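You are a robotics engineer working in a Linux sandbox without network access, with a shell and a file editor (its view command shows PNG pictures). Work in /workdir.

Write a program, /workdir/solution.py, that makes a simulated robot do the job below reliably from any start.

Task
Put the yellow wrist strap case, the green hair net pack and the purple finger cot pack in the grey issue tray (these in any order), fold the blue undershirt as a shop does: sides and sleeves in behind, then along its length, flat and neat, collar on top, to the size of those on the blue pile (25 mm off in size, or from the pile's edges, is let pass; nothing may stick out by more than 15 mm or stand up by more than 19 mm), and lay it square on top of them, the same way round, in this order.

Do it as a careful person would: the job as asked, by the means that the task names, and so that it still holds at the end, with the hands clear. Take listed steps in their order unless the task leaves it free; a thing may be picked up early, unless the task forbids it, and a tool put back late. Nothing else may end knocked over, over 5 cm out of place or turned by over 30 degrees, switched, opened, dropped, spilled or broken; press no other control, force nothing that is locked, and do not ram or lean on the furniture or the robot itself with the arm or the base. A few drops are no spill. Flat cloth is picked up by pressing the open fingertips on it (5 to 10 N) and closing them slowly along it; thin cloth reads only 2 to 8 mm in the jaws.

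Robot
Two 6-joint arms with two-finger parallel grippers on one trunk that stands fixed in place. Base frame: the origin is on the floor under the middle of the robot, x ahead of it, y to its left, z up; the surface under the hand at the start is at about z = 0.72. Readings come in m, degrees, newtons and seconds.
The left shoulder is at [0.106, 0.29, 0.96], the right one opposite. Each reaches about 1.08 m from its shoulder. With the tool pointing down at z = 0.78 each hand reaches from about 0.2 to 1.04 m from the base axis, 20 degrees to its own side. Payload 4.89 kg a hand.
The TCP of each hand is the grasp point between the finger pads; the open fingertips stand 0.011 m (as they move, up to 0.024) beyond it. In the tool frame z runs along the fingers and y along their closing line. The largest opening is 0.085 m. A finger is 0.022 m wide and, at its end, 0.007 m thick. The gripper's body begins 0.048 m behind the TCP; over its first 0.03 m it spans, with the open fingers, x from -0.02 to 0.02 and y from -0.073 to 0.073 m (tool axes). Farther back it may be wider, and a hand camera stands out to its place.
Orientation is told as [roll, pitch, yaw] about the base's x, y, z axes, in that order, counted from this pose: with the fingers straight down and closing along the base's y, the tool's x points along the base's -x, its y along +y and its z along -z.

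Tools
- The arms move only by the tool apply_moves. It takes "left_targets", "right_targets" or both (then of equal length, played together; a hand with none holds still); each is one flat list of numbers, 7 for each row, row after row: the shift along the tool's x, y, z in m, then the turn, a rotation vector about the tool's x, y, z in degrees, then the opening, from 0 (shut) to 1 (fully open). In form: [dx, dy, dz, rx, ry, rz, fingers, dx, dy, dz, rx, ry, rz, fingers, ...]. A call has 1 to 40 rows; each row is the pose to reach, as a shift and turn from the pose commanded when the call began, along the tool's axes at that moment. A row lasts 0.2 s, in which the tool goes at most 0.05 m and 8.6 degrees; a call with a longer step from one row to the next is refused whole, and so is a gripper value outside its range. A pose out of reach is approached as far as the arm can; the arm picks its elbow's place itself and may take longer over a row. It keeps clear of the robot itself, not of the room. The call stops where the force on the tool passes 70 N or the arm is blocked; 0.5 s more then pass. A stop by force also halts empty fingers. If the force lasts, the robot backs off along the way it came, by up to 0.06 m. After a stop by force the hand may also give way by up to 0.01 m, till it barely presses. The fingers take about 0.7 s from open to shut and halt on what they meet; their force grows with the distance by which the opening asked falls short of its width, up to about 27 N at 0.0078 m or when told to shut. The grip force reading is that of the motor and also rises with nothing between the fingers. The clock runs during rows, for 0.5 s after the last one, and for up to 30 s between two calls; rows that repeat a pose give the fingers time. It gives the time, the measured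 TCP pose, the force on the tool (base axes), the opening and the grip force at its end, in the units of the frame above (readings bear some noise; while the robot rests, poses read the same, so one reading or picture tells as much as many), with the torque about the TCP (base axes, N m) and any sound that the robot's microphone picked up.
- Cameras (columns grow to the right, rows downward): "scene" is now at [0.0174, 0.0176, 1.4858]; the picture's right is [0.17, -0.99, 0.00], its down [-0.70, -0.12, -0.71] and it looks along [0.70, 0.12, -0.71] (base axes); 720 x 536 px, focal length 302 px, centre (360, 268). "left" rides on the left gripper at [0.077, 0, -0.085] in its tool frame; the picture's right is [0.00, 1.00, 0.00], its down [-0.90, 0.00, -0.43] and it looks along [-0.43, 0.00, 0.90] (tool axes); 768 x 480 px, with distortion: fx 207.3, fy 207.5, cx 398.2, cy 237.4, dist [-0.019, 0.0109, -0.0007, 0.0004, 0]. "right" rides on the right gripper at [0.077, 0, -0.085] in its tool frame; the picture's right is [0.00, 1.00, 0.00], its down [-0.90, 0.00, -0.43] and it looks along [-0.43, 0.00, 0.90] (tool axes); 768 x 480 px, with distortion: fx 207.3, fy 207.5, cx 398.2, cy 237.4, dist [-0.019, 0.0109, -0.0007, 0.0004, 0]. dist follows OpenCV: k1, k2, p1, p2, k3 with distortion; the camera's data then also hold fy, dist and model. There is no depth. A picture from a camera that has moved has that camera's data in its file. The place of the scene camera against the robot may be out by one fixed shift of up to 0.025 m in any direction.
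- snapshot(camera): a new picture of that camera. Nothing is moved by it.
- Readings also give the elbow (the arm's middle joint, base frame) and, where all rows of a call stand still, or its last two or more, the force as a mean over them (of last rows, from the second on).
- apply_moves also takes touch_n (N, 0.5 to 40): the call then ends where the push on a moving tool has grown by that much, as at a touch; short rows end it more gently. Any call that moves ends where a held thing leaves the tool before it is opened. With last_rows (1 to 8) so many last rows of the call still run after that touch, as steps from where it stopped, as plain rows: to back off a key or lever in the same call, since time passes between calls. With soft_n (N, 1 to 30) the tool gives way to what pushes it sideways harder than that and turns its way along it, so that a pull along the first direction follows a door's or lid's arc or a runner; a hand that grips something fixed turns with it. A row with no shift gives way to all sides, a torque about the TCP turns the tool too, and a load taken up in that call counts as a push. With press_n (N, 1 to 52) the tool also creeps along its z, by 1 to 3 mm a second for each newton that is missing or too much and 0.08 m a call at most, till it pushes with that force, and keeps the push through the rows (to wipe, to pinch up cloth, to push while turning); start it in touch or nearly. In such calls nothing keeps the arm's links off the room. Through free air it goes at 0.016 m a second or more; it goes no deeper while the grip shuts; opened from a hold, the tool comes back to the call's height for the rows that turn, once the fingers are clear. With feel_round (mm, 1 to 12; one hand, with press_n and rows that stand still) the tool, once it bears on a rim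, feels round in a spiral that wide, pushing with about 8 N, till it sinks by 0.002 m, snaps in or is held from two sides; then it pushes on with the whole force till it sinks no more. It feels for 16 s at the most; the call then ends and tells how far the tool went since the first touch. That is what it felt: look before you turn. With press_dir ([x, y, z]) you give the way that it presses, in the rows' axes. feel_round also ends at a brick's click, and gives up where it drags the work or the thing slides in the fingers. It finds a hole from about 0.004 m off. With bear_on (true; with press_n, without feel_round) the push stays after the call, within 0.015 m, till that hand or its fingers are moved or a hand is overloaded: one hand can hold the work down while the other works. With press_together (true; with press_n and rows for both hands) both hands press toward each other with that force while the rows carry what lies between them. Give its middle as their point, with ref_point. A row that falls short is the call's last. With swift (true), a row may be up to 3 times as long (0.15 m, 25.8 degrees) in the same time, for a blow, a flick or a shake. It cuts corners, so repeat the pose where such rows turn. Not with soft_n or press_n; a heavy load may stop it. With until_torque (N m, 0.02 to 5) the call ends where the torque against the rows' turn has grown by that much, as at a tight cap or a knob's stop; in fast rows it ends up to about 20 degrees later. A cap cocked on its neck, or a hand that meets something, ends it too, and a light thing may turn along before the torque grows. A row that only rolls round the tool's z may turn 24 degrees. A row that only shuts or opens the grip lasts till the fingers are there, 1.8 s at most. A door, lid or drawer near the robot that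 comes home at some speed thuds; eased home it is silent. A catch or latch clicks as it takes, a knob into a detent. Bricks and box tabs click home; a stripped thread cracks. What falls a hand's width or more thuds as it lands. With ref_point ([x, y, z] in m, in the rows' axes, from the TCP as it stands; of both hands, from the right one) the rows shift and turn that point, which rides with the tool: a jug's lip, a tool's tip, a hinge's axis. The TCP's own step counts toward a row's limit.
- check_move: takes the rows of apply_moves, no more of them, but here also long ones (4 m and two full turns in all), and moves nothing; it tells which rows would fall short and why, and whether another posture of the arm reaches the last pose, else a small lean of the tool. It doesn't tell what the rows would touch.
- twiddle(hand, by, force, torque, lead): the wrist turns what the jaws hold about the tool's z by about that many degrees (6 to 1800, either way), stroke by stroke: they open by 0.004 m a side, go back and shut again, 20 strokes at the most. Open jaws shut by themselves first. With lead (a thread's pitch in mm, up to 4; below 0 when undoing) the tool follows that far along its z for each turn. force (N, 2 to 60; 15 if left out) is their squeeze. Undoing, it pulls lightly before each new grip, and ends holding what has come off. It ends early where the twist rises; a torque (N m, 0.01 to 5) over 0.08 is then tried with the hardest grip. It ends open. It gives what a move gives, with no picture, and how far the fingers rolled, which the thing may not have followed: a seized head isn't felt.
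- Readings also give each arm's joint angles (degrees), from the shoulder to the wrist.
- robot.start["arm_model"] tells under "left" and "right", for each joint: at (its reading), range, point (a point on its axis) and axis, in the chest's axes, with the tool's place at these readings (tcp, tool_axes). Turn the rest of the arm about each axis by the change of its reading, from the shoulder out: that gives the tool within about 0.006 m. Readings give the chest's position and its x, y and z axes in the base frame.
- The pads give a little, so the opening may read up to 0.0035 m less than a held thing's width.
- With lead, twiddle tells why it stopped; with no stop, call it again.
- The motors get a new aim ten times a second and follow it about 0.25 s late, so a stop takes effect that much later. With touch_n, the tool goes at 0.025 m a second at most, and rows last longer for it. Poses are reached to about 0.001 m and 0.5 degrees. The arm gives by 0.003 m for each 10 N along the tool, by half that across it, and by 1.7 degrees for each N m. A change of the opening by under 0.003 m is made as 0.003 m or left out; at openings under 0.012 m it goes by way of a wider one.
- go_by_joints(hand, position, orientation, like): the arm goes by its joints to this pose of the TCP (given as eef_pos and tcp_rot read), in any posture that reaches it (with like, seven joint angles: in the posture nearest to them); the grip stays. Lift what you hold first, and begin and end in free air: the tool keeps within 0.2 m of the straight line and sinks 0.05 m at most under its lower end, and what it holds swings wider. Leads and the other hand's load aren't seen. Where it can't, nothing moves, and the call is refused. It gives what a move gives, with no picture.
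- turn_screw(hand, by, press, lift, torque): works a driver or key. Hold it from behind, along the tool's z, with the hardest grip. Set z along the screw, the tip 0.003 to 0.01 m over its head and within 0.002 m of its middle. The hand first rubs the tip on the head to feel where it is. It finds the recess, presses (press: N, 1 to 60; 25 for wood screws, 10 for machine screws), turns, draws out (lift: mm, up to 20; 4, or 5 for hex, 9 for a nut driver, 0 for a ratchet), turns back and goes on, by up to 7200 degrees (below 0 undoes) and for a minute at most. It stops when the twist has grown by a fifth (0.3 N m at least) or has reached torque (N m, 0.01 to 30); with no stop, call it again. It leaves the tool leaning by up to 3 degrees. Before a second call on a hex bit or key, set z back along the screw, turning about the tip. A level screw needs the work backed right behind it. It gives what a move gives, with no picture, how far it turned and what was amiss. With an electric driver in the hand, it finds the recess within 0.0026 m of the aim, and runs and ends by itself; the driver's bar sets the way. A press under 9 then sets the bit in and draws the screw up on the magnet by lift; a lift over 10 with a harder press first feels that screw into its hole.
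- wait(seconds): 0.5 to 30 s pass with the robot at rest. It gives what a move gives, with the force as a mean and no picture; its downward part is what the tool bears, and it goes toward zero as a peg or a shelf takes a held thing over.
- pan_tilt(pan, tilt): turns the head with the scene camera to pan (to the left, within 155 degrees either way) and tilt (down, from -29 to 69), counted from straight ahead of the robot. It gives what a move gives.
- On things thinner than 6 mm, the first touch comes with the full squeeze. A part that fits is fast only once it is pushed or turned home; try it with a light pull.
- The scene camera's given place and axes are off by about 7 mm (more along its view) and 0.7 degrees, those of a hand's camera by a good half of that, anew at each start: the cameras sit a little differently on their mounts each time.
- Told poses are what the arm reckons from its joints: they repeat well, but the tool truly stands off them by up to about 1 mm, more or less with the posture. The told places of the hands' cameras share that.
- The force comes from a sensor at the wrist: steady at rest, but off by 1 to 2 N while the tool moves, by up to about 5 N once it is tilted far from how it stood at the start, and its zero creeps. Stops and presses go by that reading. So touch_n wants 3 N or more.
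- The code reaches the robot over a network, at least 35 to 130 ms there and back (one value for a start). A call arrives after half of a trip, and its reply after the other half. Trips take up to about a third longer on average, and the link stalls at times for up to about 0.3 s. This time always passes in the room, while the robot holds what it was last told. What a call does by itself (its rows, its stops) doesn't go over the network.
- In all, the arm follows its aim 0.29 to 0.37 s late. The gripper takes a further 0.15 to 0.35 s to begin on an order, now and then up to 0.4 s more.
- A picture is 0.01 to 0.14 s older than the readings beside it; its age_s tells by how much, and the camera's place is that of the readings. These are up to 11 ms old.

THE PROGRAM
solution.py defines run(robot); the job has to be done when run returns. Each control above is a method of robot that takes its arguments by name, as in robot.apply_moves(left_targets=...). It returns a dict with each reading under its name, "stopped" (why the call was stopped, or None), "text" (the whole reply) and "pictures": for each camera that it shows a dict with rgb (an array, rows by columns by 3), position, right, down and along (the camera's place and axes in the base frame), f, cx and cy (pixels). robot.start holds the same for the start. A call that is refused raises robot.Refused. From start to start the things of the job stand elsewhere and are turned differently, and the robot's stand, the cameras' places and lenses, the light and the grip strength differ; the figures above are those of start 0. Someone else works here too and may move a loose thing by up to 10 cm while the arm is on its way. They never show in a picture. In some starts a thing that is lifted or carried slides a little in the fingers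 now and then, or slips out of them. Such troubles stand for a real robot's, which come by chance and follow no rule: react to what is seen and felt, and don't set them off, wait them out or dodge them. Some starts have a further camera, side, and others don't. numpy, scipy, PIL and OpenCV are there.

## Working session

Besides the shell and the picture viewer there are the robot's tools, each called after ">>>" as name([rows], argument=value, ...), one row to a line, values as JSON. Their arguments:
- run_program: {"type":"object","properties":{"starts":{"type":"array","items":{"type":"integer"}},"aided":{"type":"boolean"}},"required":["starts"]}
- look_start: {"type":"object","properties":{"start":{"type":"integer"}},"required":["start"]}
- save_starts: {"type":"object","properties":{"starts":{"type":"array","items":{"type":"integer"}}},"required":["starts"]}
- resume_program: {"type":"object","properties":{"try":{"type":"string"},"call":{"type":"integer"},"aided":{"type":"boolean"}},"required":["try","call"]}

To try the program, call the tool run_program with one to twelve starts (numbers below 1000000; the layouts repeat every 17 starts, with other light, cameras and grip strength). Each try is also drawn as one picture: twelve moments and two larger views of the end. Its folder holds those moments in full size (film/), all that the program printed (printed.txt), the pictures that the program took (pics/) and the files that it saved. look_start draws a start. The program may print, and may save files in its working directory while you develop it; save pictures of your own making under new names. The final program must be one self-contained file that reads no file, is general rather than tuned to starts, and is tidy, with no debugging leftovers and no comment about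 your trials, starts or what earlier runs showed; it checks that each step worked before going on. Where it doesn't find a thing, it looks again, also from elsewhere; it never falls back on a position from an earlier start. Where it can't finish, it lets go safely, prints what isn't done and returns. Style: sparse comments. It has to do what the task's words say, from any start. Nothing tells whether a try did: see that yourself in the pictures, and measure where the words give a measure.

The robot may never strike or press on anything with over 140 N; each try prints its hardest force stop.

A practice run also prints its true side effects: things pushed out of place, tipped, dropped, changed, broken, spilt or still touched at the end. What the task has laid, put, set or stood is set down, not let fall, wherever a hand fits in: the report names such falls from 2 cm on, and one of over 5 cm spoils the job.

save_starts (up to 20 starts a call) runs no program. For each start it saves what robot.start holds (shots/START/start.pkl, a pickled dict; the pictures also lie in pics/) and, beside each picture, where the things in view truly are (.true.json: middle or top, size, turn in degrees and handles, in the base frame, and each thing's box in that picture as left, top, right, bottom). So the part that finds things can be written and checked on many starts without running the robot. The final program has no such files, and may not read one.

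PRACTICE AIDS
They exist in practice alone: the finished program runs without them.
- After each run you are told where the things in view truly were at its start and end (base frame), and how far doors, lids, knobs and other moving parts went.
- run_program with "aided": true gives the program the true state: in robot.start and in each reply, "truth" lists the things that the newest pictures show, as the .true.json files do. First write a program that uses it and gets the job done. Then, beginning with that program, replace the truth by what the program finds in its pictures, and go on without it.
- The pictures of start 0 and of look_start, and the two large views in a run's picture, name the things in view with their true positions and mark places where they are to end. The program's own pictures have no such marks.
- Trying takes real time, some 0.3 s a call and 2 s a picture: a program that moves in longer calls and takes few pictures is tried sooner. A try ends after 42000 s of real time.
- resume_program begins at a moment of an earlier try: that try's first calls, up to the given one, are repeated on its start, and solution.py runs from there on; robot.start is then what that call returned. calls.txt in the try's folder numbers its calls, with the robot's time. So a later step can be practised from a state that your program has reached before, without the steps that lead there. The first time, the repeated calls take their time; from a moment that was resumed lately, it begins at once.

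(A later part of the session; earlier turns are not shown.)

```bash
cd /workdir && cat parts/f_shirt.py
```

```text
# ---------------------------------------------------------------- the shirt

ROUNDS = 9
SLEEVE_HANG, LONGEST_HANG = 0.61, 0.74
NECK_TO_FOLD, FLAP, HEM_GRIP = 0.058, 0.1, 0.032
TRAIL, LAST_PULL = 0.08, 0.03
LET_PASS, FOLDED_HEIGHT, STAND_UP = 0.025, 0.02, 0.019


class Shirt:
    """Spreads the shirt out along the table's front edge, collar to the left, folds it and lays it on the pile."""

    def __init__(self, bench):
        self.bench, self.arms, self.hands = bench, bench.arms, Hands(bench.arms)
        self.arms.obstacles = [bench.tray, bench.pile]
        self.pile_y = bench.pile.corners()[:, 1].max()
        self.mid_y = min(self.pile_y + 0.41, bench.left_end - 0.42)
        self.pile_home, self.on_pile = bench.pile.xy, False

    def outline(self, hand, xy, height=0.4, alone=False):
        return Outline(self.bench.look_at(hand, xy, height, alone=alone), self.bench.pile)

    def line(self, span, x, z, speed=0.24, tilt=0.0, skew=(0.0, 0.0)):
        """Carries the cloth taut along the table's edge; `skew` sets the right hand farther and higher."""
        half = math.sqrt(span ** 2 - norm(skew) ** 2) / 2
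        left = self.mid_y + 0.3 if z < 0.45 else min(self.mid_y - 0.07, self.bench.left_end - 0.58) + half
        self.hands.carry([x, left, z], [x + skew[0], left - 2 * half, z + skew[1]], speed, tilt)

    def comb(self, span, x, z, skew=0.0):
        """Lets the cloth hang in front of the table and draws it up over the edge."""
        self.line(span, -0.05, 0.4, 0.45, skew=(0, skew))
        self.line(span, -0.08, 0.08, 0.45, skew=(0, skew))
        self.arms.level(1)
        self.line(span, 0.05, 0.05, skew=skew * direction(25))
        self.line(span, x, z, skew=skew * direction(25))
        self.hands.check()

    def drape(self, hand, length):
        """Hangs the shirt from one hand and trails it along the table, to that hand's side."""
        hands, side = self.hands, SIDE[hand]
        start, end = {"left": (self.pile_y + 0.18, self.mid_y + 0.29),
                      "right": (min(self.mid_y + 0.08, 0.1), self.pile_y + 0.15)}[hand]
        hands.haul({hand: hands.carrying(hand, [0.2, start, LONGEST_HANG + 0.02], -60 * side)}, 0.5)
        self.arms.level(2)
        hands.check([hand])
        hands.haul({hand: hands.carrying(hand, [0.2, start + 0.03 * side, length], -60 * side)}, 0.3)
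        hands.haul({hand: hands.carrying(hand, [0.2, end, length - 0.4], -90 * side)}, 0.3)

    def put_down(self):
        """Lays what the hands hold on the table; gives the heading toward a corner that then lies free."""
        arms, hands = self.arms, self.hands
        arms.clear()
        held = [h for h in HANDS if hands.holds(h)]
        hands.release([h for h in HANDS if h not in held and arms.pose(h).width < 0.03])
        if all(x > 0.33 and y > self.pile_y and z < 0.2 for x, y, z in map(hands.tip, held)):
            self.lower(held)
            return 180
        hands.release(held[:-1])
        arms.travel({OTHER[held[-1]]: self.bench.resting(OTHER[held[-1]])})
        self.drape(held[-1], LONGEST_HANG)
        self.lower(held[-1:])
        return -90 * SIDE[held[-1]]

    def lower(self, held):
        hands = self.hands
        hands.glide({h: np.array([0.0, -0.05 * SIDE[h], 0.06 - hands.tip(h)[2]]) for h in held}, 0.0, 0.24)
        hands.release(held)

    def keep_only(self, hand):
        """The other hand lets go; this one turns the way the cloth will at the next grip."""
        self.lower([OTHER[hand]])
        self.hands.haul({hand: self.hands.carrying(hand, [0.42, self.mid_y + 0.28 * SIDE[hand], 0.16], 90 * SIDE[hand])}, 0.3)

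    @retried
    def trail(self, angle, length):
        """The left hand picks the shirt up by its corner toward that heading and drapes it."""
        hands = self.hands
        corner = self.outline("right", [0.25, self.pile_y + 0.25], 0.44, alone=True).extreme(angle)
        shirt = self.outline("left", np.maximum(corner + [0.03, 0.0], [0.12, -1]), 0.33, alone=True)
        corner = shirt.extreme(angle)
        inward = shirt.inward(corner, 0.07)
        xy = np.maximum(corner + 0.03 * direction(inward), [0.025, -1])
        hands.pinch({"left": hands.touching("left", xy, wrap(inward, 180), 0.035, 0.003)})
        self.arms.move("left", by=0.085 * UP)
        self.drape("left", length)

    @retried
    def take_corners(self, aims):
        """Each hand scoops up the corner toward a heading, along a second one."""
        options = {}
        for hand, (angle, inward) in aims.items():
            corner = self.outline(hand, [0.2, self.mid_y + 0.15 * SIDE[hand]], 0.36).extreme(angle)
            options[hand] = self.hands.scooping(hand, corner, inward - np.arange(0, 50, 15) * np.sign(inward))
        self.hands.scoop(options)
        self.hands.glide({h: 0.05 * UP for h in aims}, 0.0, 0.3)

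    def spread(self, least):
        self.line(np.clip(self.hands.span(), 0.36, least - 0.02), 0.12, 0.52, 0.45)
        return self.hands.stretch(least, 0.76) - 0.015

    def take_hem(self):
        """Changes grips, from the trailing end on, till the hands hold both corners of the hem."""
        self.take_corners({"right": (-75, 72)})
        for _ in range(3):
            self.comb(self.spread(0.53), 0.44, 0.16)
            shirt = Outline(self.bench.look("scene"), self.bench.pile)
            if abs(shirt.straight_edge(210, 1, 0.42) - 90) < 22:
                self.lower(HANDS)
                return self.take_corners({h: (140 * SIDE[h], -38 * SIDE[h]) for h in HANDS})
            nearer = min(HANDS, key=lambda h: abs(self.hands.tip(h)[1] - shirt.extreme(180)[1]))
            side = SIDE[nearer]
            if abs(shirt.straight_edge(180, side, 0.28) - 35 * side) < 25:
                self.keep_only(nearer)
                return self.take_corners({OTHER[nearer]: (180, -10 * side)})
            self.keep_only(OTHER[nearer])
            self.take_corners({nearer: (160 * side, -35 * side)})
        raise Trouble("the hem does not come to lie free")

    def hang_by_hem(self):
        """Draws the collar up over the table's edge, and lets go with the left hand."""
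        span = self.spread(0.38)
        if span > 0.5:
            raise Trouble("the hands do not hold the hem")
        for x, z, speed in ((0.1, LONGEST_HANG, 0.45), (-0.08, LONGEST_HANG, 0.2), (-0.08, 0.4, 0.4), (-0.08, 0.25, 0.15),
                            (0.44, 0.43, 0.24), (0.44, 0.16, 0.24)):
            self.line(span, x, z, speed)
        self.hands.check()
        self.keep_only("right")

    @retried
    def take_neck(self):
        """The left hand takes the shirt beside the neck, above the right hand's corner, and both lay it out."""
        hands = self.hands
        shirt = self.outline("left", [0.2, self.mid_y + 0.1], 0.36)
        right, left = shirt.collar()
        seam = direction(heading(right - left) + 22)
        xy = shirt.inside(right + 0.035 * seam, across(seam), 0.021)
        hands.pinch({"left": hands.touching("left", xy, heading(right - left) + 80, 0.045)})
        hands.carry([0.1, self.mid_y + 0.05, 0.3], [0.35, self.mid_y - 0.3, 0.35], 0.45)
        self.line(0.54, 0.12, 0.5, 0.45, skew=(0, 0.1))
        span = hands.stretch(0.56, 0.7)
        self.comb(span - 0.01, 0.38, 0.07, np.interp(span, (0.56, 0.68), (0.03, 0.1)))
        hands.carry(at(hands.tip("left")[:2] - [0, 0.005], 0.045), at(hands.tip("right")[:2] + [0, 0.005], 0.03))
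        hands.release()

    @retried
    def fold_far_side(self):
        """Picks the shirt up along the near side's fold and lays it out on its other face, that side folded in."""
        hands = self.hands
        shirt = self.outline("left", [0.24, self.mid_y + 0.2])
        tip, neck = shirt.sleeve(170)
        seam = unit(tip - neck)
        shoulder = shirt.inside(neck + 0.077 * seam, across(seam), 0.021)
        shirt = self.outline("right", [0.24, self.mid_y - 0.22])
        corner = shirt.extreme(240)
        side = unit(shirt.edge(corner + [0.1, 0.18], 180) - corner)
        hem = shirt.inside(corner - FLAP * across(side), side, 0.022)
        if not 0.5 < norm(shoulder - hem) < 0.64:
            raise Trouble("the shirt does not lie at its full length")
        hands.pinch({"left": hands.touching("left", shoulder, -90, 0.05),
                     "right": hands.touching("right", hem, heading(side), 0.07)})
        span = hands.span()
        self.line(span, 0.2, 0.2, 0.4)
        self.line(span + 0.02, 0.15, 0.52, 0.45)
        span = hands.stretch(0.6, 0.68) - 0.02
        self.comb(span, 0.45, 0.07)
        self.line(span - 0.025, 0.502, 0.05, tilt=-20)
        hands.release()

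    @retried
    def fold_near_side(self):
        """Draws the shirt to the table's edge by sleeve and hem corner, and folds them in."""
        hands = self.hands
        shirt = self.outline("left", [0.24, self.mid_y + 0.2])
        if shirt.shows_front():
            self.fold_far_side()
            shirt = self.outline("left", [0.24, self.mid_y + 0.2])
        sleeve, neck = shirt.sleeve(165)
        inward = shirt.inward(sleeve)
        shirt = self.outline("right", [0.28, self.mid_y - 0.22], 0.44)
        corner = shirt.extreme(230)
        top = neck - [NECK_TO_FOLD, 0.03]
        bottom = shirt.edge(corner + [0.2, 0.1], 0) - [self.bench.pile.width - 0.012, 0]
        if not (0.17 < top[0] - sleeve[0] < 0.3 and 0.04 < bottom[0] - corner[0] < 0.18):
            raise Trouble("the shirt does not lie spread out")
        hands.scoop({"left": hands.scooping("left", sleeve, [np.clip(inward, -35, -5)], 0.03),
                     "right": hands.scooping("right", corner, [35, 20, 5], 0.035)})
        over = across(unit(bottom - top))
        grips = np.array([hands.tip(h)[:2] for h in HANDS])
        flaps = (top - grips) @ over
        feet = grips + np.outer(flaps, over) + [0.03 - min(top[0], bottom[0]), 0]
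        for part, rise, tilt in ((-1, 0, 20), (-0.55, 0.45, 10), (0.1, 0.65, 0), (0.65, 0.5, -20), (1, 0.03, -40)):
            hands.carry(*[at(foot + part * flap * over, 0.022 + rise * flap)
                          for foot, flap in zip(feet, flaps - [0.035 * (part > 0), 0])], 0.2, tilt)
        hands.check()
        hands.release()

    def take_edge(self, shirt, corners, hands, depth, thickness):
        """Scoops up the edge between two corners, close to them."""
        line, options = unit(corners["right"] - corners["left"]), {}
        for hand in hands:
            inner = corners[hand] + 0.022 * SIDE[hand] * line + depth * across(line)
            reach = np.clip(norm(shirt.edge(inner, heading(line) - 90) - inner), depth - 0.005, 0.07)
            options[hand] = self.hands.scooping(hand, inner - reach * across(line),
                                                heading(line) + 90 - np.array([0, 15, 30]) * SIDE[hand], reach, thickness)
        self.hands.scoop(options)

    @retried
    def fold_length(self):
        """Lays the hem on the shoulders, away from the tray; gives the shoulders' corners, near and far."""
        hands = self.hands
        shoulders = self.outline("left", [0.18, self.mid_y + 0.22]).shoulders()
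        shirt = self.outline("right", [0.18, self.mid_y - 0.22])
        self.take_edge(shirt, {"left": shirt.extreme(225), "right": shirt.extreme(-45)}, HANDS, 0.034, 0.008)
        span = hands.span() + 0.006
        length = norm(shoulders.mean(axis=0) - (hands.tip("left") + hands.tip("right"))[:2] / 2) - HEM_GRIP

        def hold(part, rise, tilt):
            line = unit(shoulders[1] - shoulders[0]) if part > 0.4 else direction(0)
            middle = shoulders.mean(axis=0) - (HEM_GRIP + (1 - part) * length) * across(line)
            half = span / 2 * line - 0.006 * across(line)
            hands.carry(*[at(middle + side * half, 0.005 + rise * length / 2) for side in SPAN], 0.24, tilt, 8)

        hold(0.25, 0.66, -10)
        shift = shoulders[1, 1] - max(self.bench.left_end - 0.45, self.pile_y + 0.36)
        if shift > 0:
            hold(0.39, 1.2, -10)
            shoulders = shoulders - [0, shift]
            hold(0.39, 1.25, -10)
        hold(0.47, 0.97, -10)
        hands.check()
        shoulders = Outline(self.bench.look("left"), self.bench.pile).shoulders()
        for part, rise, tilt in ((0.56, 0.91, -15), (0.75, 0.62, -25), (0.91, 0.32, -35), (1, 0.08, -45)):
            hold(part, rise, (tilt, -10))
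        hands.check()
        hands.wipe_off(HANDS, np.array([0.0, 0.045, -0.007]))
        return shoulders

    def way_near(self):
        """The shift that brings the pile within the left hand's reach, yet leaves room for the folded shirt."""
        pile, room = self.bench.pile, self.bench.left_end - 0.8 - self.pile_y
        ways = itertools.product(np.arange(0, min(0.105 - pile.xy[0], -0.005), -0.01), np.arange(0, 0.2, 0.01))
        for way in sorted(ways, key=lambda way: norm(way) + 5 * max(way[1], room)):
            if self.hands.carrying("left", at(pile.point(0.105, 0.1) + way, 0.09), pile.yaw + 90):
                return np.array(way)
        raise Trouble("the left hand does not reach the pile")

    def bring_pile_near(self):
        bench = self.bench
        for _ in range(3):
            bench.measure_pile()
            pile = self.arms.obstacles[1] = bench.pile
            way = self.way_near()
            if not way.any():
                return
            way += 0.008 * unit(way)
            self.hands.slide("right", pile.xy, way, pile.yaw, pile.height)
            pile.xy = pile.xy + way
        raise Trouble("the pile does not follow the hand")

    def push_pile(self, yaw, size):
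        """Pushes on a side of the lowest shirt with the open fingertips, along that heading."""
        arms, pile, way = self.arms, self.bench.pile, direction(yaw)
        distance = (self.pile_home - pile.xy) @ way
        if distance < 0.012:
            return
        poses = [Pose(at(pile.xy - (size / 2 + 0.035) * way, 0.009) - tip_drop(TOOL_DOWN, JAW) * axes[:, 2], axes, JAW)
                 for axes in (turn(at(-across(way), 0), lean) @ tool(wrap(yaw - 45, 180) + 45) for lean in (30, 20, 10))]
        pose = next((pose for pose in poses if arms.reaches("right", pose.but(by=0.14 * UP))), poses[-1])
        arms.travel({"left": self.bench.resting("left"), "right": pose.but(by=0.14 * UP)})
        arms.go({"right": pose}, 0.24)
        arms.move("right", by=at((distance + 0.028) * way, 0), speed=0.12)
        arms.move("right", by=at(-0.02 * way, 0))
        arms.move("right", by=0.14 * UP)
        arms.play()
        pile.xy = pile.xy + distance * way

    def push_pile_home(self):
        pile = self.bench.pile
        for _ in range(3):
            if norm(self.pile_home - pile.xy) < 0.03:
                return
            self.push_pile(pile.yaw - 90, pile.width)
            self.push_pile(pile.yaw, pile.length)
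            view = self.bench.look_at("right", pile.xy + [0.06, 0], 0.5)
            blue = ndimage.binary_fill_holes(view.mask("blue") & view.covered_by(pile, 0.06))
            for blob in blobs(opened(blue, 8), 10000)[:1]:
                pile.xy = Box.around(view.before(view.grid[blob], pile.height), pile.height).xy
        raise Trouble("the pile does not follow the hand")

    @retried
    def lay_on_pile(self, shoulders):
        """Turns the packet over by its shoulders, lays it short of the pile and draws it flat onto it."""
        self.bring_pile_near()
        hands, pile = self.hands, self.bench.pile
        shirt = self.outline("left", shoulders.mean(axis=0) - [-0.04, 0.14], alone=True)
        packet = Box.around(shirt.view.before(shirt.points, 0.012), 0.03)
        shoulders, missing = shirt.shoulders(), HANDS
        along = direction(packet.yaw % 180)
        for depth in (0.042, 0.052, 0.062):
            self.take_edge(shirt, dict(zip(HANDS, shoulders[::-1])), missing, depth, 0.014)
            missing = [h for h in missing if self.arms.width(h) < 0.006]
            if not missing:
                break
            hands.release(missing)
        else:
            raise Trouble("hem and shoulders do not come up together")
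        grips = np.array([hands.tip(h)[:2] for h in HANDS])
        goals = np.array([pile.point(v @ along + 0.02, -v @ across(along)) for v in grips - packet.xy])
        radius = (grips.mean(axis=0) - packet.xy) @ along + packet.length / 2
        goals[0] -= 0.012 * direction(pile.yaw)
        span, turned = hands.span(), heading(goals[0] - goals[1])

        def hang(xy, z, line, tilt=0.0):
            hands.carry(at(xy + direction(line) * span / 2, z), at(xy - direction(line) * span / 2, z), 0.24, tilt, 8)

        line = heading(grips[0] - grips[1])
        for cos, sin in map(direction, (10, 25, 60, 90)):
            hang(grips.mean(axis=0) - radius * (1 - cos) * along, 0.01 + radius * sin, line)
        end = goals.mean(axis=0) - LAST_PULL * direction(pile.yaw - 30)
        hang(grips.mean(axis=0) - radius * along, radius + 0.1, line + 20)
        hang(end - (radius + 0.04) * direction(pile.yaw), radius + 0.1, turned)
        hands.check()
        span -= np.clip((hands.tension() - 4) * 0.0015, -0.004, 0.02)
        for angle, trail in ((95, 0.06), (60, TRAIL), (30, TRAIL), (15, TRAIL / 2)):
            cos, sin = (radius - trail) * direction(angle)
            hang(end + (cos - radius) * direction(pile.yaw), pile.height + 0.01 + sin, turned)
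        hang(end, pile.height + 0.032, turned, -20)
        hands.check()
        hands.release(["left"])
        hands.haul({"right": hands.carrying("right", at(goals[1], pile.height + 0.03), hands.yaw("right"),
                                            30 * unit(pile.xy - goals[1]))}, 0.15)
        hands.check(["right"])
        hands.wipe_off(["right"], at(0.05 * direction(pile.yaw - 8), -0.008))
        self.on_pile = True

    def survey(self):
        arms, pile, cameras = self.arms, self.bench.pile, []
        leans = [turn(at(direction(pile.yaw - 90), 0), lean) @ tool(pile.yaw + 90, -6) for lean in (0, 10, 20, 30)]
        for place in ((0.06, 0.025), (0.0, -0.035), (-0.06, 0.025)):
            poses = [Pose(at(pile.point(*place), pile.height + 0.33) - axes @ EYE, axes, JAW) for axes in leans]
            arms.settle({"left": self.bench.resting("left"),
                         "right": next((pose for pose in poses if arms.reaches("right", pose)), poses[0])})
            cameras.append(self.bench.look("right").camera)
        return Relief(cameras, pile)

    def pat(self, place):
        """Presses on the folded shirt, at a place given along and across the pile."""
        arms, pile = self.arms, self.bench.pile
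        room = np.array([pile.length / 2 - 0.025, pile.width / 2 - 0.018])
        pose = self.hands.carrying("right", at(pile.point(*np.clip(place, -room, room)), pile.height),
                                   pile.yaw + 90 * (room - np.abs(place)).argmin())
        if pose:
            pose = pose.but(at(pose.p, tip_drop(pose.axes, pose.width) + pile.height + 0.007))
            if arms.pose("right").width:
                arms.move("right", width=0.0)
            arms.travel({"right": pose.but(by=0.045 * UP)})
            arms.go({"right": pose}, 0.12)
            arms.move("right")
            arms.move("right", by=0.045 * UP)

    def smooth(self):
        """Pats down what stands up, and measures the shirt against the pile."""
        pile, relief = self.bench.pile, self.survey()
        for limit in (0.029, 0.034):
            lumps = sorted(relief.lumps(limit)[:6], key=heading)
            if not lumps:
                break
            for place in lumps:
                self.pat(place)
            relief = self.survey()
        edges = relief.bounds() * SPAN[:, None] - [pile.length / 2, pile.width / 2]
        edges[0, 0] += FOLDED_HEIGHT / 2  # the fold bulges out beyond the top face
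        if not relief.printed:
            raise Trouble("the collar is not on top")
        if max(np.abs(edges).max(), np.abs(edges.sum(axis=0)).max()) > LET_PASS:
            raise Trouble("the folded shirt does not match the pile's edges")
        if relief.lumps(FOLDED_HEIGHT + STAND_UP):
            raise Trouble("the folded shirt does not lie flat")

    @retried
    def take_off_pile(self):
        self.push_pile_home()
        pile = self.bench.pile
        self.hands.pinch({"right": self.hands.touching("right", pile.point(0.125, 0), pile.yaw, 0.045, pile.height + 0.004)})
        self.arms.move("right", by=0.1 * UP, speed=0.2)
        self.hands.haul({"right": self.hands.carrying("right", at(pile.xy, 0.45), pile.yaw)})
        self.hands.check(["right"])
        self.on_pile = False

    def start_over(self):
        if self.on_pile:
            self.take_off_pile()
        angle = self.put_down()
        self.push_pile_home()
        return angle

    def fold_and_lay(self):
        self.bench.robot.pan_tilt(pan=0, tilt=35)
        failure = None
        for _ in range(ROUNDS):
            if failure:
                print(f"Starting the shirt over: {failure}.")
            try:
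                self.trail(*(self.start_over(), LONGEST_HANG) if failure else (120, SLEEVE_HANG))
                self.take_hem()
                self.hang_by_hem()
                self.take_neck()
                self.fold_far_side()
                self.fold_near_side()
                self.lay_on_pile(self.fold_length())
                return self.smooth()
            except Trouble as trouble:
                failure = trouble
        raise failure
```

```bash
cd /workdir && cat parts/g_run.py parts/dbg.py
```

```text
# ---------------------------------------------------------------- the job

class Job:
    def __init__(self, robot):
        self.robot, self.bench, self.packs = robot, Bench(robot), None

    def attempt(self, step, what):
        try:
            step()
            self.bench.arms.play()
            return True
        except (Trouble, self.robot.Refused) as trouble:
            print(f"Not done: {what} ({trouble}).")
            self.bench.arms.clear()
            return False

    def stow_packs(self):
        self.bench.find_table()
        self.bench.find_pile()
        self.packs = Packs(self.bench)
        self.packs.stow()

    def move_tray(self, place):
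        if place and not self.packs.move_tray(place):
            raise Trouble("the tray does not follow the hand")
        self.withdraw()

    def withdraw(self):
        """Sets down what a hand still holds, and takes both hands away."""
        arms = self.bench.arms
        for hand in HANDS:
            if arms.squeezes(hand):
                arms.move(hand, at(arms.pose(hand).p, 0.03), speed=0.2)
                arms.play(touch_n=4)
                arms.move(hand, width=arms.width(hand) + 0.01)
            arms.move(hand, by=max(0.0, 0.15 - arms.pose(hand).p[2]) * UP)
        arms.travel({hand: self.bench.resting(hand) for hand in HANDS})

    def do(self):
        if self.attempt(self.stow_packs, "the packs into the tray, and so the undershirt too"):
            self.attempt(lambda: self.move_tray(self.packs.parking()), "the tray out of the undershirt's way")
            shirt = Shirt(self.bench)
            if not self.attempt(shirt.fold_and_lay, "the undershirt folded and laid on the pile"):
                self.attempt(shirt.put_down, "the undershirt back on the table")
            self.attempt(shirt.push_pile_home, "the pile back in its place")
            self.attempt(lambda: self.move_tray(self.packs.home), "the tray back in its place")
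        if self.bench.left_end:
            self.attempt(self.withdraw, "the hands back at rest")


def run(robot):
    Job(robot).do()


import time as _time, pickle as _pickle, traceback as _tb
def _log(*a): print(*a, file=open('log.txt', 'a'))
STRICT = True
class Spy:
    def __init__(s, robot):
        s.r = robot; s.start = robot.start; s.t0 = _time.time(); s.n = 0; s.shirt = None; s.things = {}; s.bench = None; s.Refused = robot.Refused; s.k = 0
        s.note(robot.start); print('wall', _time.strftime('%H:%M:%S'))
    def note(s, r):
        for t in r.get('truth') or []:
            s.things[t['name']] = t
            if t['name'] == 'blue undershirt': s.shirt = t
    def keys(s): return s.bench.arms.local(s.shirt['own_corners'] + [s.shirt['neck']])
    def state(s):
        b = s.bench; a = b.arms; bx = lambda q: q and [*map(float, q.xy), float(q.yaw), float(q.length), float(q.width), float(q.height)]
        return dict(origin=a.origin.tolist(), frame=a.frame.tolist(), left_end=b.left_end and float(b.left_end), tray=bx(b.tray), pile=bx(b.pile), shift={h: np.array(v).tolist() for h, v in b.mount.items()})
    def __getattr__(s, name):
        def call(**kw):
            l = getattr(s.r, name)(**kw); s.note(l); a = s.bench.arms; s.n += name != 'snapshot'
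            head = f"#{s.n} [{_time.time()-s.t0:.0f}s t={l.get('time_s')}]"
            if name == 'snapshot':
                s.k += 1; p = dict(l['pictures'][kw['camera']]); cv2.imwrite(f'v{s.k:03d}.png', np.array(p.pop('rgb'))[..., ::-1])
                _pickle.dump(dict(pic=p, name=kw['camera'], reading={k: v for k, v in a.reading.items() if k != 'pictures'}, truth=l.get('truth'), **s.state()), open(f'v{s.k:03d}.pkl', 'wb'))
                t = [t for t in l.get('truth') or [] if t['name'] == 'blue undershirt']
                _log(f'  snap v{s.k:03d}', kw['camera'], *([np.round(s.keys(), 3).tolist(), 'top', t[0]['top_z']] if t else []), *['P%.3f,%.3f,%d' % (*a.local(q['centre'])[:2], q['yaw']) for q in l.get('truth') or [] if q['name'].startswith('folded')])
            else:
                hs = [h for h in HANDS if h + '_targets' in kw]
                _log(head, name if name != 'apply_moves' else len(kw[hs[0] + '_targets']) // 7, *[f'{k}={v}' for k, v in kw.items() if 'targets' not in k and k not in ('swift', 'press_dir')],
                      *[f"|{h[0]} {np.round(a.local(l[h+'_eef_pos']),3).tolist()} F{np.round(l[h+'_wrist_force'] @ a.frame, 1).tolist()} w{l[h+'_gripper_width']}".replace(', ', ',') for h in hs], ('STOP ' + l['stopped'][10:70]) if l['stopped'] else '')
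            if STRICT and l.get('stopped') and 'touch_n' not in kw and 'held thing' not in l['stopped']: raise RuntimeError(l['stopped'] + str([l[h + k] for h in HANDS for k in ('_joint angles', '_eef_pos', '_tcp_rot')]))
            return l
        return call
def restore(b, robot, d):
    b.robot, b.arms = robot, Arms(robot); a = b.arms; a.set_frame(np.array(d['origin']), np.array(d['frame'])); b.left_end = d['left_end']; a.walls = np.array([-1.412, 0.012]) + d['left_end'] if d['left_end'] else a.walls
    b.mount = {h: list(np.array(v).reshape(-1, 3)) for h, v in d['shift'].items()}; b.tray, b.pile = [d[k] and Box(*d[k]) for k in ('tray', 'pile')]
    for h in HANDS:
        if a.width(h) < 0.02 and a.reading[h + '_finger_force'] > 2: a.sent[h].width = 0.0
    return b
def begin(robot, state=None):
    if robot.start['time_s'] > 1: state = STATES[min(STATES, key=lambda t: abs(t - robot.start['time_s']))]
    r = Spy(robot); r.bench = restore(Bench.__new__(Bench), r, state) if state else Bench(r); return r.bench
def logged(f):
    def run(robot):
        try: f(robot)
        except Exception: _log('FAIL', *[f'{q.name}:{q.lineno}' for q in _tb.extract_tb(__import__('sys').exc_info()[2])], _tb.format_exc().splitlines()[-1])
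    return run
_play = Arms.play
def _spyplay(s, **kw):
    q = {h: list(s.queue[h]) or [s.sent[h]] for h in HANDS}
    try: return _play(s, **kw)
    except Trouble:
        n = max(map(len, q.values())); P = [{h: q[h][min(i, len(q[h]) - 1)] for h in HANDS} for i in range(n)]; G = [s.gap(p) for p in P]; i = int(np.argmin(G))
        _log('gaps', np.round(G, 2).tolist(), *[(h, np.round(p.p, 3), np.round(p.axes[:, 2], 2), s.links(h, p.p, p.axes) is not None, round(s.roll(h, p))) for h, p in P[i].items()]); raise
Arms.play = _spyplay
_slide = Packs.slide
def _spyslide(s, *a):
    v = _slide(s, *a); _log('slide', v.round(4)); return v
Packs.slide = _spyslide
_survey = Shirt.survey
def _spysurvey(s):
    try: return _survey(s)
    finally: _log('SURVEY', s.bench.robot.k)
Shirt.survey = _spysurvey
def PEEK(s): pass
```

```bash
cd /workdir && cat parts/b_see.py
```

```text
# ---------------------------------------------------------------- pictures

# Ranges of ln(B/R) and of ln(G/sqrt(RB)) after white balance.
HUES = {
    "blue": ((0.25, 1.3), (-0.16, 0.2)),
    "yellow": ((-9.0, -0.55), (0.05, 9.0)),
    "green": ((-0.4, 9.0), (0.24, 9.0)),
    "purple": ((0.0, 9.0), (-9.0, -0.22)),
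}
PACKS = ("yellow", "green", "purple")
PACK_HEIGHT, TRAY_HEIGHT, TRAY_FLOOR = 0.028, 0.035, 0.004
TOP_SEAM = 0.33
BALL = np.vstack([CUBE / 3 ** 0.5, np.eye(3), -np.eye(3)]) * 1.2


def disc(radius):
    return cv2.getStructuringElement(cv2.MORPH_ELLIPSE, (2 * radius + 1,) * 2)


def grown(mask, radius):
    return cv2.dilate(mask.astype(np.uint8), disc(radius)) > 0


def opened(mask, radius):
    return cv2.morphologyEx(mask.astype(np.uint8), cv2.MORPH_OPEN, disc(radius)) > 0


def blobs(mask, least):
    """The connected parts of at least that many pixels, the largest first."""
    count, labels, stats, _ = cv2.connectedComponentsWithStats(mask.astype(np.uint8))
    order = sorted(range(1, count), key=lambda i: -stats[i, cv2.CC_STAT_AREA])
    return [labels == i for i in order if stats[i, cv2.CC_STAT_AREA] >= least]


def border(mask):
    contours, _ = cv2.findContours(mask.astype(np.uint8), cv2.RETR_EXTERNAL, cv2.CHAIN_APPROX_NONE)
    return max(contours, key=cv2.contourArea)[:, 0]


def hull(points):
    return points[cv2.convexHull(points.astype(np.float32), returnPoints=False)[:, 0]]


def outside(polygon, points):
    """How far the points lie outside a convex, counter-clockwise polygon."""
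    sides = np.roll(polygon, -1, axis=0) - polygon
    normals = sides[:, ::-1] * [1, -1] / np.linalg.norm(sides, axis=1, keepdims=True).clip(1e-9)
    return (points @ normals.T - (polygon * normals).sum(axis=1)).max(axis=-1)


class Box:
    """Stands on the table; its length runs along the heading `yaw`."""

    def __init__(self, x, y, yaw, length, width, height):
        self.xy, self.yaw, self.length, self.width, self.height = np.array([x, y]), yaw, length, width, height

    @classmethod
    def around(cls, points, height):
        (x, y), (a, b), yaw = cv2.minAreaRect((points * 1000).astype(np.float32))
        return cls(x / 1000, y / 1000, wrap(yaw + 90 * (b > a), 180), max(a, b) / 1000, min(a, b) / 1000, height)

    def placed(self, xy, yaw):
        return Box(*xy, yaw, self.length, self.width, self.height)

    def point(self, along, aside):
        return self.xy + along * direction(self.yaw) + aside * direction(self.yaw + 90)

    def corners(self):
        return np.array([self.point(a * self.length / 2, b * self.width / 2) for a, b, _ in CUBE[:4]])

    def outside(self, points):
        return outside(self.corners(), np.asarray(points)[..., :2])

    def shadow(self, eye):
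        """What the box hides of the table from that eye."""
        foot = self.corners()
        return hull(np.vstack([foot, eye[:2] + (foot - eye[:2]) * eye[2] / (eye[2] - self.height)]))


class Camera:
    """A picture and the place it was taken from; `shift` and `spin`, in the camera's axes, correct that place."""

    def __init__(self, arms, name, picture, shift=np.zeros(3), spin=np.zeros(3)):
        self.arms, self.name, self.picture = arms, name, picture
        self.rgb = cv2.GaussianBlur(np.float32(picture["rgb"]), (0, 0), 0.6) + 2
        self.axes = np.array([picture[k] for k in ("right", "down", "along")]) @ arms.frame
        self.eye = arms.local(picture["position"]) + shift @ self.axes
        self.axes = Rotation.from_rotvec(spin).as_matrix().T @ self.axes

    def project(self, points):
        c = self.picture
        q = (points - np.float32(self.eye)) @ np.float32(self.axes.T)
        x, y = (np.clip(q[..., i] / q[..., 2].clip(0.003), -6, 6) for i in (0, 1))
        k1, k2, p1, p2, k3 = [0.0] * 5 if c.get("dist") is None else c["dist"]
        r = np.minimum(x * x + y * y, 6)
        x, y = x * k + 2 * p1 * x * y + p2 * (r + 2 * x * x), y * k + 2 * p2 * x * y + p1 * (r + 2 * y * y)
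        return np.stack([c["f"] * x + c["cx"], (c.get("fy") or c["f"]) * y + c["cy"]], -1).astype(np.float32)

    def mount_error(self):
        """The shift that makes the outline of the hand's own open fingertips fit its picture."""
        pose = self.arms.measured(self.name)
        half, tip = pose.width / 2, tip_drop(TOOL_DOWN, pose.width)
        pad = np.array([[0.011, half + 0.007, tip], [0.011, half, tip], [-0.011, half, tip],
                        [-0.011, half, tip - 0.035]])
        rim = np.linspace(pad[:-1], pad[1:], 8, axis=1)[:, 1:-1]
        rim = pose.p + np.vstack([rim, rim * [1, -1, 1]]) @ pose.axes.T
        sides = self.project(rim[:, -1]) - self.project(rim[:, 0])
        normals = np.array([across(unit(v)) * (1 if i < 3 else -1) for i, v in enumerate(sides)])
        slope = np.dstack(np.gradient(cv2.GaussianBlur(np.sqrt(self.rgb.max(axis=2)), (0, 0), 1.2))[::-1])
        best = np.zeros(3)
        for step in (0.0015, 0.0003):
            shifts = best + np.mgrid[-7:8, -7:8, -7:8].reshape(3, -1).T * step
            pixels = self.project(rim.reshape(-1, 3) - (shifts @ self.axes)[:, None])
            rise = cv2.remap(slope, pixels, None, cv2.INTER_LINEAR) * np.repeat(normals, rim.shape[1], axis=0)
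            best = shifts[rise.sum(axis=(1, 2)).argmax()]
        return best

    def robot_mask(self):
        mask = np.zeros(self.rgb.shape[:2], np.uint8)
        solids = []
        for hand in HANDS:
            pose = self.arms.measured(hand)
            slack = 0.0 if hand == self.name else 0.008 if self.name in HANDS else 0.03
            solids += pose.solids(slack)
            balls = self.arms.balls(hand, pose)
            for ball in [] if balls is None else balls[:60 if hand == self.name else 90]:
                solids.append(ball[:3] + BALL * (ball[3] + slack))
        for solid in solids:
            if (solid.mean(axis=0) - self.eye) @ self.axes[2] > 0.01:
                cv2.fillConvexPoly(mask, hull(self.project(solid)).astype(np.int32), 1)
        return mask


class View:
    """A picture, redrawn as a map of the table, or of the plane at the height `floor`."""

    def __init__(self, camera, x=(-0.1, 0.76), y=(-1.0, 0.8), step=0.002, floor=0.0):
        self.camera, self.eye, self.step = camera, camera.eye - floor * UP, step
        self.corner = np.array([x[0], y[0]])
        self.grid = np.stack(np.meshgrid(np.arange(*x, step), np.arange(*y, step)), -1).astype(np.float32)
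        pixels = camera.project(np.insert(self.grid, 2, floor, axis=2))
        self.seen = cv2.remap(1 - camera.robot_mask(), pixels, None, cv2.INTER_NEAREST) > 0
        rgb = cv2.remap(camera.rgb, pixels, None, cv2.INTER_LINEAR, borderMode=cv2.BORDER_REPLICATE)
        bright = rgb[::4, ::4][self.seen[::4, ::4]]
        if len(bright) < 100:
            raise Trouble(f"the {camera.name} camera does not see the table")
        bright = bright[bright.min(axis=1) >= np.percentile(bright.min(axis=1), 65)]
        self.rgb = rgb / np.median(bright, axis=0)
        red, green, blue = cv2.split(np.log(cv2.GaussianBlur(self.rgb, (0, 0), 0.7)))
        self.cool, self.verdant = blue - red, green - (red + blue) / 2
        self.light = self.rgb.mean(axis=2)

    def mask(self, colour):
        (a, b), (c, d) = HUES[colour]
        return self.seen & (a < self.cool) & (self.cool < b) & (c < self.verdant) & (self.verdant < d) & (self.light > 0.1)

    def sample(self, image, points):
        cells = (np.asarray(points) - self.corner) / self.step
        return ndimage.map_coordinates(np.float32(image), np.moveaxis(cells[..., ::-1], -1, 0), order=1)

    def behind(self, xy, height):
        """Where on the map a point at that height shows."""
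        return self.eye[:2] + (xy - self.eye[:2]) / (1 - height / self.eye[2])

    def before(self, xy, height):
        return self.eye[:2] + (xy - self.eye[:2]) * (1 - height / self.eye[2])

    def outline(self, mask):
        """The mask's border on the table, and where it is a true edge of the thing."""
        cells = border(mask)
        return self.corner + cells * self.step, ~grown(~self.seen, 2)[cells[:, 1], cells[:, 0]]

    def covered_by(self, box, margin):
        return outside(box.shadow(self.eye), self.grid) < margin

    def fit_box(self, mask, height):
        """The box whose outline the mask shows, and the misfit."""
        solid = cv2.fillConvexPoly(np.zeros(mask.shape, np.uint8), hull(np.argwhere(mask)[:, ::-1]), 1)
        points, true = self.outline((solid > 0) & self.seen)
        if true.mean() < 0.85:
            return None, math.inf
        guess = Box.around(self.before(points, height / 2), height)

        def misfit(values):
            return outside(Box(*values, height).shadow(self.eye), points[true][::2]) + self.step / 2

        fit = min((optimize.least_squares(misfit, start, loss="soft_l1", f_scale=0.002,
                                          x_scale=[1, 1, 1000, 1, 1], max_nfev=30)
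                   for start in ([*guess.xy, guess.yaw + spin, guess.length, guess.width]
                                 for spin in (0, 45, 90, -45))), key=lambda fit: fit.cost)
        return Box.around(Box(*fit.x, height).corners(), height), float(np.abs(fit.fun).mean())

    def sharpen(self, box, image, reach):
        """Moves each side of the box's top to where the image rises most steeply outward."""
        offsets, fits = np.arange(-reach, reach, 0.0005), []
        for yaw in box.yaw + np.arange(-5, 5.1, 0.5):
            strength, ends = 0.0, []
            for k, (size, span) in enumerate([(box.length, box.width), (box.width, box.length)] * 2):
                normal = direction(yaw + 90 * k)
                side = box.xy + np.linspace(-0.4, 0.4, 25)[:, None] * span * across(normal)
                points = self.behind(side + (size / 2 + offsets)[:, None, None] * normal, box.height)
                rise = ndimage.gaussian_filter1d(self.sample(image, points), 2, axis=0, order=1)
                rise = (rise * (self.sample(self.seen, points).min(axis=0) > 0.5)).mean(axis=1) - 1e-6 * np.abs(offsets)
                strength += rise.max()
                ends.append(size / 2 + offsets[rise.argmax()])
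            xy = box.xy + (direction(yaw) * (ends[0] - ends[2]) + direction(yaw + 90) * (ends[1] - ends[3])) / 2
            fits.append((strength, Box(*xy, yaw, ends[0] + ends[2], ends[1] + ends[3], box.height)))
        return max(fits, key=lambda fit: fit[0])[1]


def find_edge(view, headings):
    """A table's edge: its strength, the heading of its inward normal and its offset along that."""
    things = grown(opened(view.mask("blue"), 2), 8)
    level = cv2.GaussianBlur(np.where(view.seen & ~things, view.rgb.min(axis=2), np.nan), (0, 0), 1.2)
    slope = np.nan_to_num(np.stack(np.gradient(level)[::-1], -1))
    strong = np.linalg.norm(slope, axis=2) > 0.006
    points, slope = view.grid[strong], slope[strong]
    best = (0.0, None, None)
    for angle in headings:
        depth, rise = points @ direction(angle), slope @ direction(angle)
        votes = ndimage.gaussian_filter1d(np.histogram(depth, 2000, (-1, 1), weights=rise)[0], 3)
        best = max(best, (votes.max(), angle, votes.argmax() / 1000 - 0.9995), key=lambda b: b[0])
    return best


def find_pack(view, colour):
    mask = view.mask(colour) & (view.grid[..., 0] > (0.007 if colour == "green" else -0.05))
    for blob in blobs(grown(mask, 2), 0.0008 / view.step ** 2)[:3]:
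        box, misfit = view.fit_box(blob & mask, PACK_HEIGHT)
        if misfit < 0.004 and 0.055 < box.length < 0.11 and 0.018 < box.width < 0.068:
            return box
    return None


def find_tray(view):
    table = cv2.medianBlur(np.uint8(np.where(view.seen & (view.grid[..., 0] > 0), view.light, 1).clip(0, 2) * 120), 151)
    dark = view.seen & (view.light * 120 < 0.6 * table) & (view.grid[..., 0] > 0.01)
    for colour in HUES:
        dark &= ~grown(opened(view.mask(colour), 2), 8 if colour == "blue" else 2) & ~view.mask(colour)
    dark = opened(dark, 1)
    for blob in blobs(grown(dark, 3), 1500)[:5]:
        box, misfit = view.fit_box(blob & dark, TRAY_HEIGHT)
        if misfit < 0.006 and 0.17 < box.length < 0.26 and 0.11 < box.width < 0.18:
            return view.sharpen(box, np.log(np.minimum(view.rgb.max(axis=2), 0.85)), 0.02)
    return None


def find_pile(view, height, near=None):
    """The pile's top shirt, headed toward its collar."""
    blue = view.mask("blue") & (not near or view.covered_by(near, 0.03))
    fits = [view.fit_box(grown(blob, 4) & blue, height) for blob in blobs(opened(ndimage.binary_fill_holes(blue), 8), 10000)]
    box, misfit = min(fits + [(None, math.inf)], key=lambda fit: fit[1])
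    if misfit > 0.004:
        return None
    rough = np.abs(ndimage.gaussian_laplace(view.light, 1.5))
    patch = np.mgrid[0.012:0.06:0.002, -0.06:0.06:0.002].reshape(2, -1).T
    ends = np.array([[box.point(end * (box.length / 2 - a), b) for a, b in patch] for end in (1, -1)])
    marks = view.sample(rough, view.behind(ends, height)).mean(axis=1)
    box.yaw = wrap(box.yaw + 180 * marks.argmax())
    return box


class Outline:
    """The outline of the shirt on the table, clockwise."""

    def __init__(self, view, pile):
        parts = blobs(opened(view.mask("blue"), 1) & ~view.covered_by(pile, 0.014), 0.015 / view.step ** 2)
        if not parts:
            raise Trouble("the shirt is not to be seen")
        self.view, self.mask = view, ndimage.binary_fill_holes(parts[0])
        points, true = view.outline(self.mask)
        self.points = view.before(ndimage.gaussian_filter1d(points, 1, axis=0, mode="wrap"), 0.004)[true]
        if len(self.points) < 100:
            raise Trouble("the shirt is hidden")

    def extreme(self, angle):
        return self.points[(self.points @ direction(angle)).argmax()]

    def inward(self, point, radius=0.05):
        """The heading from a point of the outline into the cloth."""
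        near = self.mask & (np.linalg.norm(self.view.grid - point, axis=2) < radius)
        return heading(self.view.grid[near].mean(axis=0) - point)

    def edge(self, point, angle):
        """Where the outline is last crossed on the way from a point along a heading."""
        way, offsets = direction(angle), self.points - point
        ahead = offsets[np.abs(offsets @ across(way)) < 0.005] @ way
        if not len(ahead):
            raise Trouble("an edge of the shirt is not to be seen")
        return point + ahead.max() * way

    def inside(self, point, inward, depth):
        """The place that deep inside the edge which runs by the point."""
        return self.edge(point + 0.05 * inward, heading(-inward)) + depth * inward

    def shoulders(self):
        """The near and far corner beside the collar, once both sides are folded in."""
        top = self.extreme(90)[1]
        x = self.points[self.points[:, 1] > top - 0.1, 0].mean()
        sides = np.array([self.edge(np.array([x, top - 0.08]), angle) for angle in (180, 0)])
        end = np.array([self.edge(point, 90) for point in np.linspace(*sides, 24)[2:-2]])
        return np.c_[sides[:, 0], np.polyval(np.polyfit(*end.T, 1), sides[:, 0]) - 0.016]

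    def onward(self, angle, sense=1):
        """The outline from its corner toward that heading on, and how far it has got from there."""
        points = self.points[::sense]
        points = np.roll(points, -(points @ direction(angle)).argmax(), axis=0)
        return points, np.maximum.accumulate(np.linalg.norm(points - points[0], axis=1))

    def straight_edge(self, angle, sense, length):
        """The heading of the edge that begins at the corner toward `angle`, or NaN if it is not straight that far."""
        points, reach = self.onward(angle, sense)
        edge = points[reach < length] - points[0]
        straight = norm(edge[-1]) > 0.7 * length and np.abs(edge @ across(unit(edge[-1]))).max() < 0.016
        return heading(edge[-1]) if straight else math.nan

    def collar(self):
        """The right and the left end of a collar that points to the robot."""
        axis = heading(self.extreme(128) - self.extreme(222)) + 90
        for off in (0, 4, -4, 8, -8):
            right, left = self.extreme(axis + off + 9), self.extreme(axis + off - 9)
            if 0.11 < norm(left - right) < 0.17:
                return right, left
        raise Trouble("the collar does not lie free")

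    def sleeve(self, angle):
        """The tip of the sleeve that points along the heading, and the end of its top seam at the neck."""
        points, reach = self.onward(angle)
        options = [i for i in np.flatnonzero(np.abs(reach - TOP_SEAM + 0.02) < 0.065) if i < len(points) - 12]
        if not options:
            raise Trouble("no sleeve lies spread out")
        neck = max(options, key=lambda i: (points[i] - points[i - 12]) @ across(unit(points[i + 12] - points[i - 12])))
        bulge = (points[:neck] - points[0]) @ across(unit(points[neck] - points[0]))
        if bulge.min() < -0.02 or bulge.max() > 0.05:
            raise Trouble("no sleeve lies spread out")
        return points[0], points[neck]

    def shows_front(self):
        """Whether the deep arc of the collar's front begins where the near sleeve's top seam ends."""
        arc = self.sleeve(165)[1] + [0.07, 0.0] + [direction(angle) * [0.088, 0.098] for angle in range(212, 250, 2)]
        shifts = np.mgrid[-4:5, -4:5].reshape(2, -1).T * 0.002
        lines = ndimage.gaussian_laplace(np.log(self.view.light), 1.5)
        return self.view.sample(lines, arc + shifts[:, None]).mean(axis=1).max() > 0.008


class Relief:
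    """Heights over the pile's top, from pictures taken side by side; the cells run along and across the pile."""

    STEP = 0.00125

    def __init__(self, cameras, pile):
        self.cells = np.moveaxis(np.mgrid[-0.23:0.23:self.STEP, -0.19:0.19:self.STEP], 0, -1)
        xy = np.float32(pile.point(self.cells[..., :1], self.cells[..., 1:]))
        blur = lambda image, sigma: cv2.GaussianBlur(image, (0, 0), sigma)
        layers = [np.dstack([np.log(np.float32(c.picture["rgb"]).mean(axis=2) + 2), 1 - c.robot_mask()]) for c in cameras]

        def likeness(height):
            grains = []
            for camera, layer in zip(cameras, layers):
                pixels = camera.project(np.insert(xy, 2, pile.height + height, axis=2))
                grey, seen = cv2.split(cv2.remap(layer, pixels, None, cv2.INTER_CUBIC))
                grain = (blur(grey, 0.8) - blur(grey, 3)) * (blur(seen, 3) > 0.99)
                grains.append(grain / np.sqrt(blur(grain ** 2, 3) + 1e-6))
            return blur(sum(a * b for a, b in itertools.combinations(grains, 2)), 5)

        heights = np.arange(-0.03, 0.08, 0.002)
        scores = ndimage.gaussian_filter1d(np.array([likeness(h) for h in heights]), 0.7, axis=0)
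        self.height = heights[cv2.medianBlur(np.uint8(scores.argmax(axis=0)), 13)]
        self.cloth = (scores.max(axis=0) > 0.5) & (self.height > 0.005)
        for view in (View(camera, *(pile.xy[:, None] + 0.4 * SPAN)) for camera in cameras):
            self.cloth &= view.sample(view.mask("blue") | ~view.seen, view.behind(xy, pile.height + self.height[..., None])) > 0.5
        parts = blobs(opened(self.cloth, 4), 0.03 / self.STEP ** 2)
        if not parts:
            raise Trouble("the shirt is not to be seen on the pile")
        self.cloth = parts[0]
        grey = cv2.remap(layers[1][..., 0], cameras[1].project(np.dstack([xy, pile.height + self.height])), None, cv2.INTER_LINEAR)
        chest = (np.abs(self.cells - [-0.02, 0]) < [0.06, 0.08]).all(axis=2)
        self.printed = (cv2.morphologyEx(blur(grey, 1), cv2.MORPH_BLACKHAT, disc(12))[chest] > 0.2).mean() > 0.025

    def lumps(self, limit):
        """The places that stand higher than that, the highest first."""
        height, found = self.height * ~grown(~self.cloth, 4), []
        while height.max() > limit:
            found.append(self.cells[np.unravel_index(cv2.blur(height, (3, 3)).argmax(), height.shape)])
            height[np.linalg.norm(self.cells - found[-1], axis=2) < 0.045] = 0
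        return found

    def bounds(self, part=True):
        """The cloth's least and greatest place along and across the pile."""
        return np.percentile(self.cells[self.cloth & part], (0.3, 99.7), axis=0)
```

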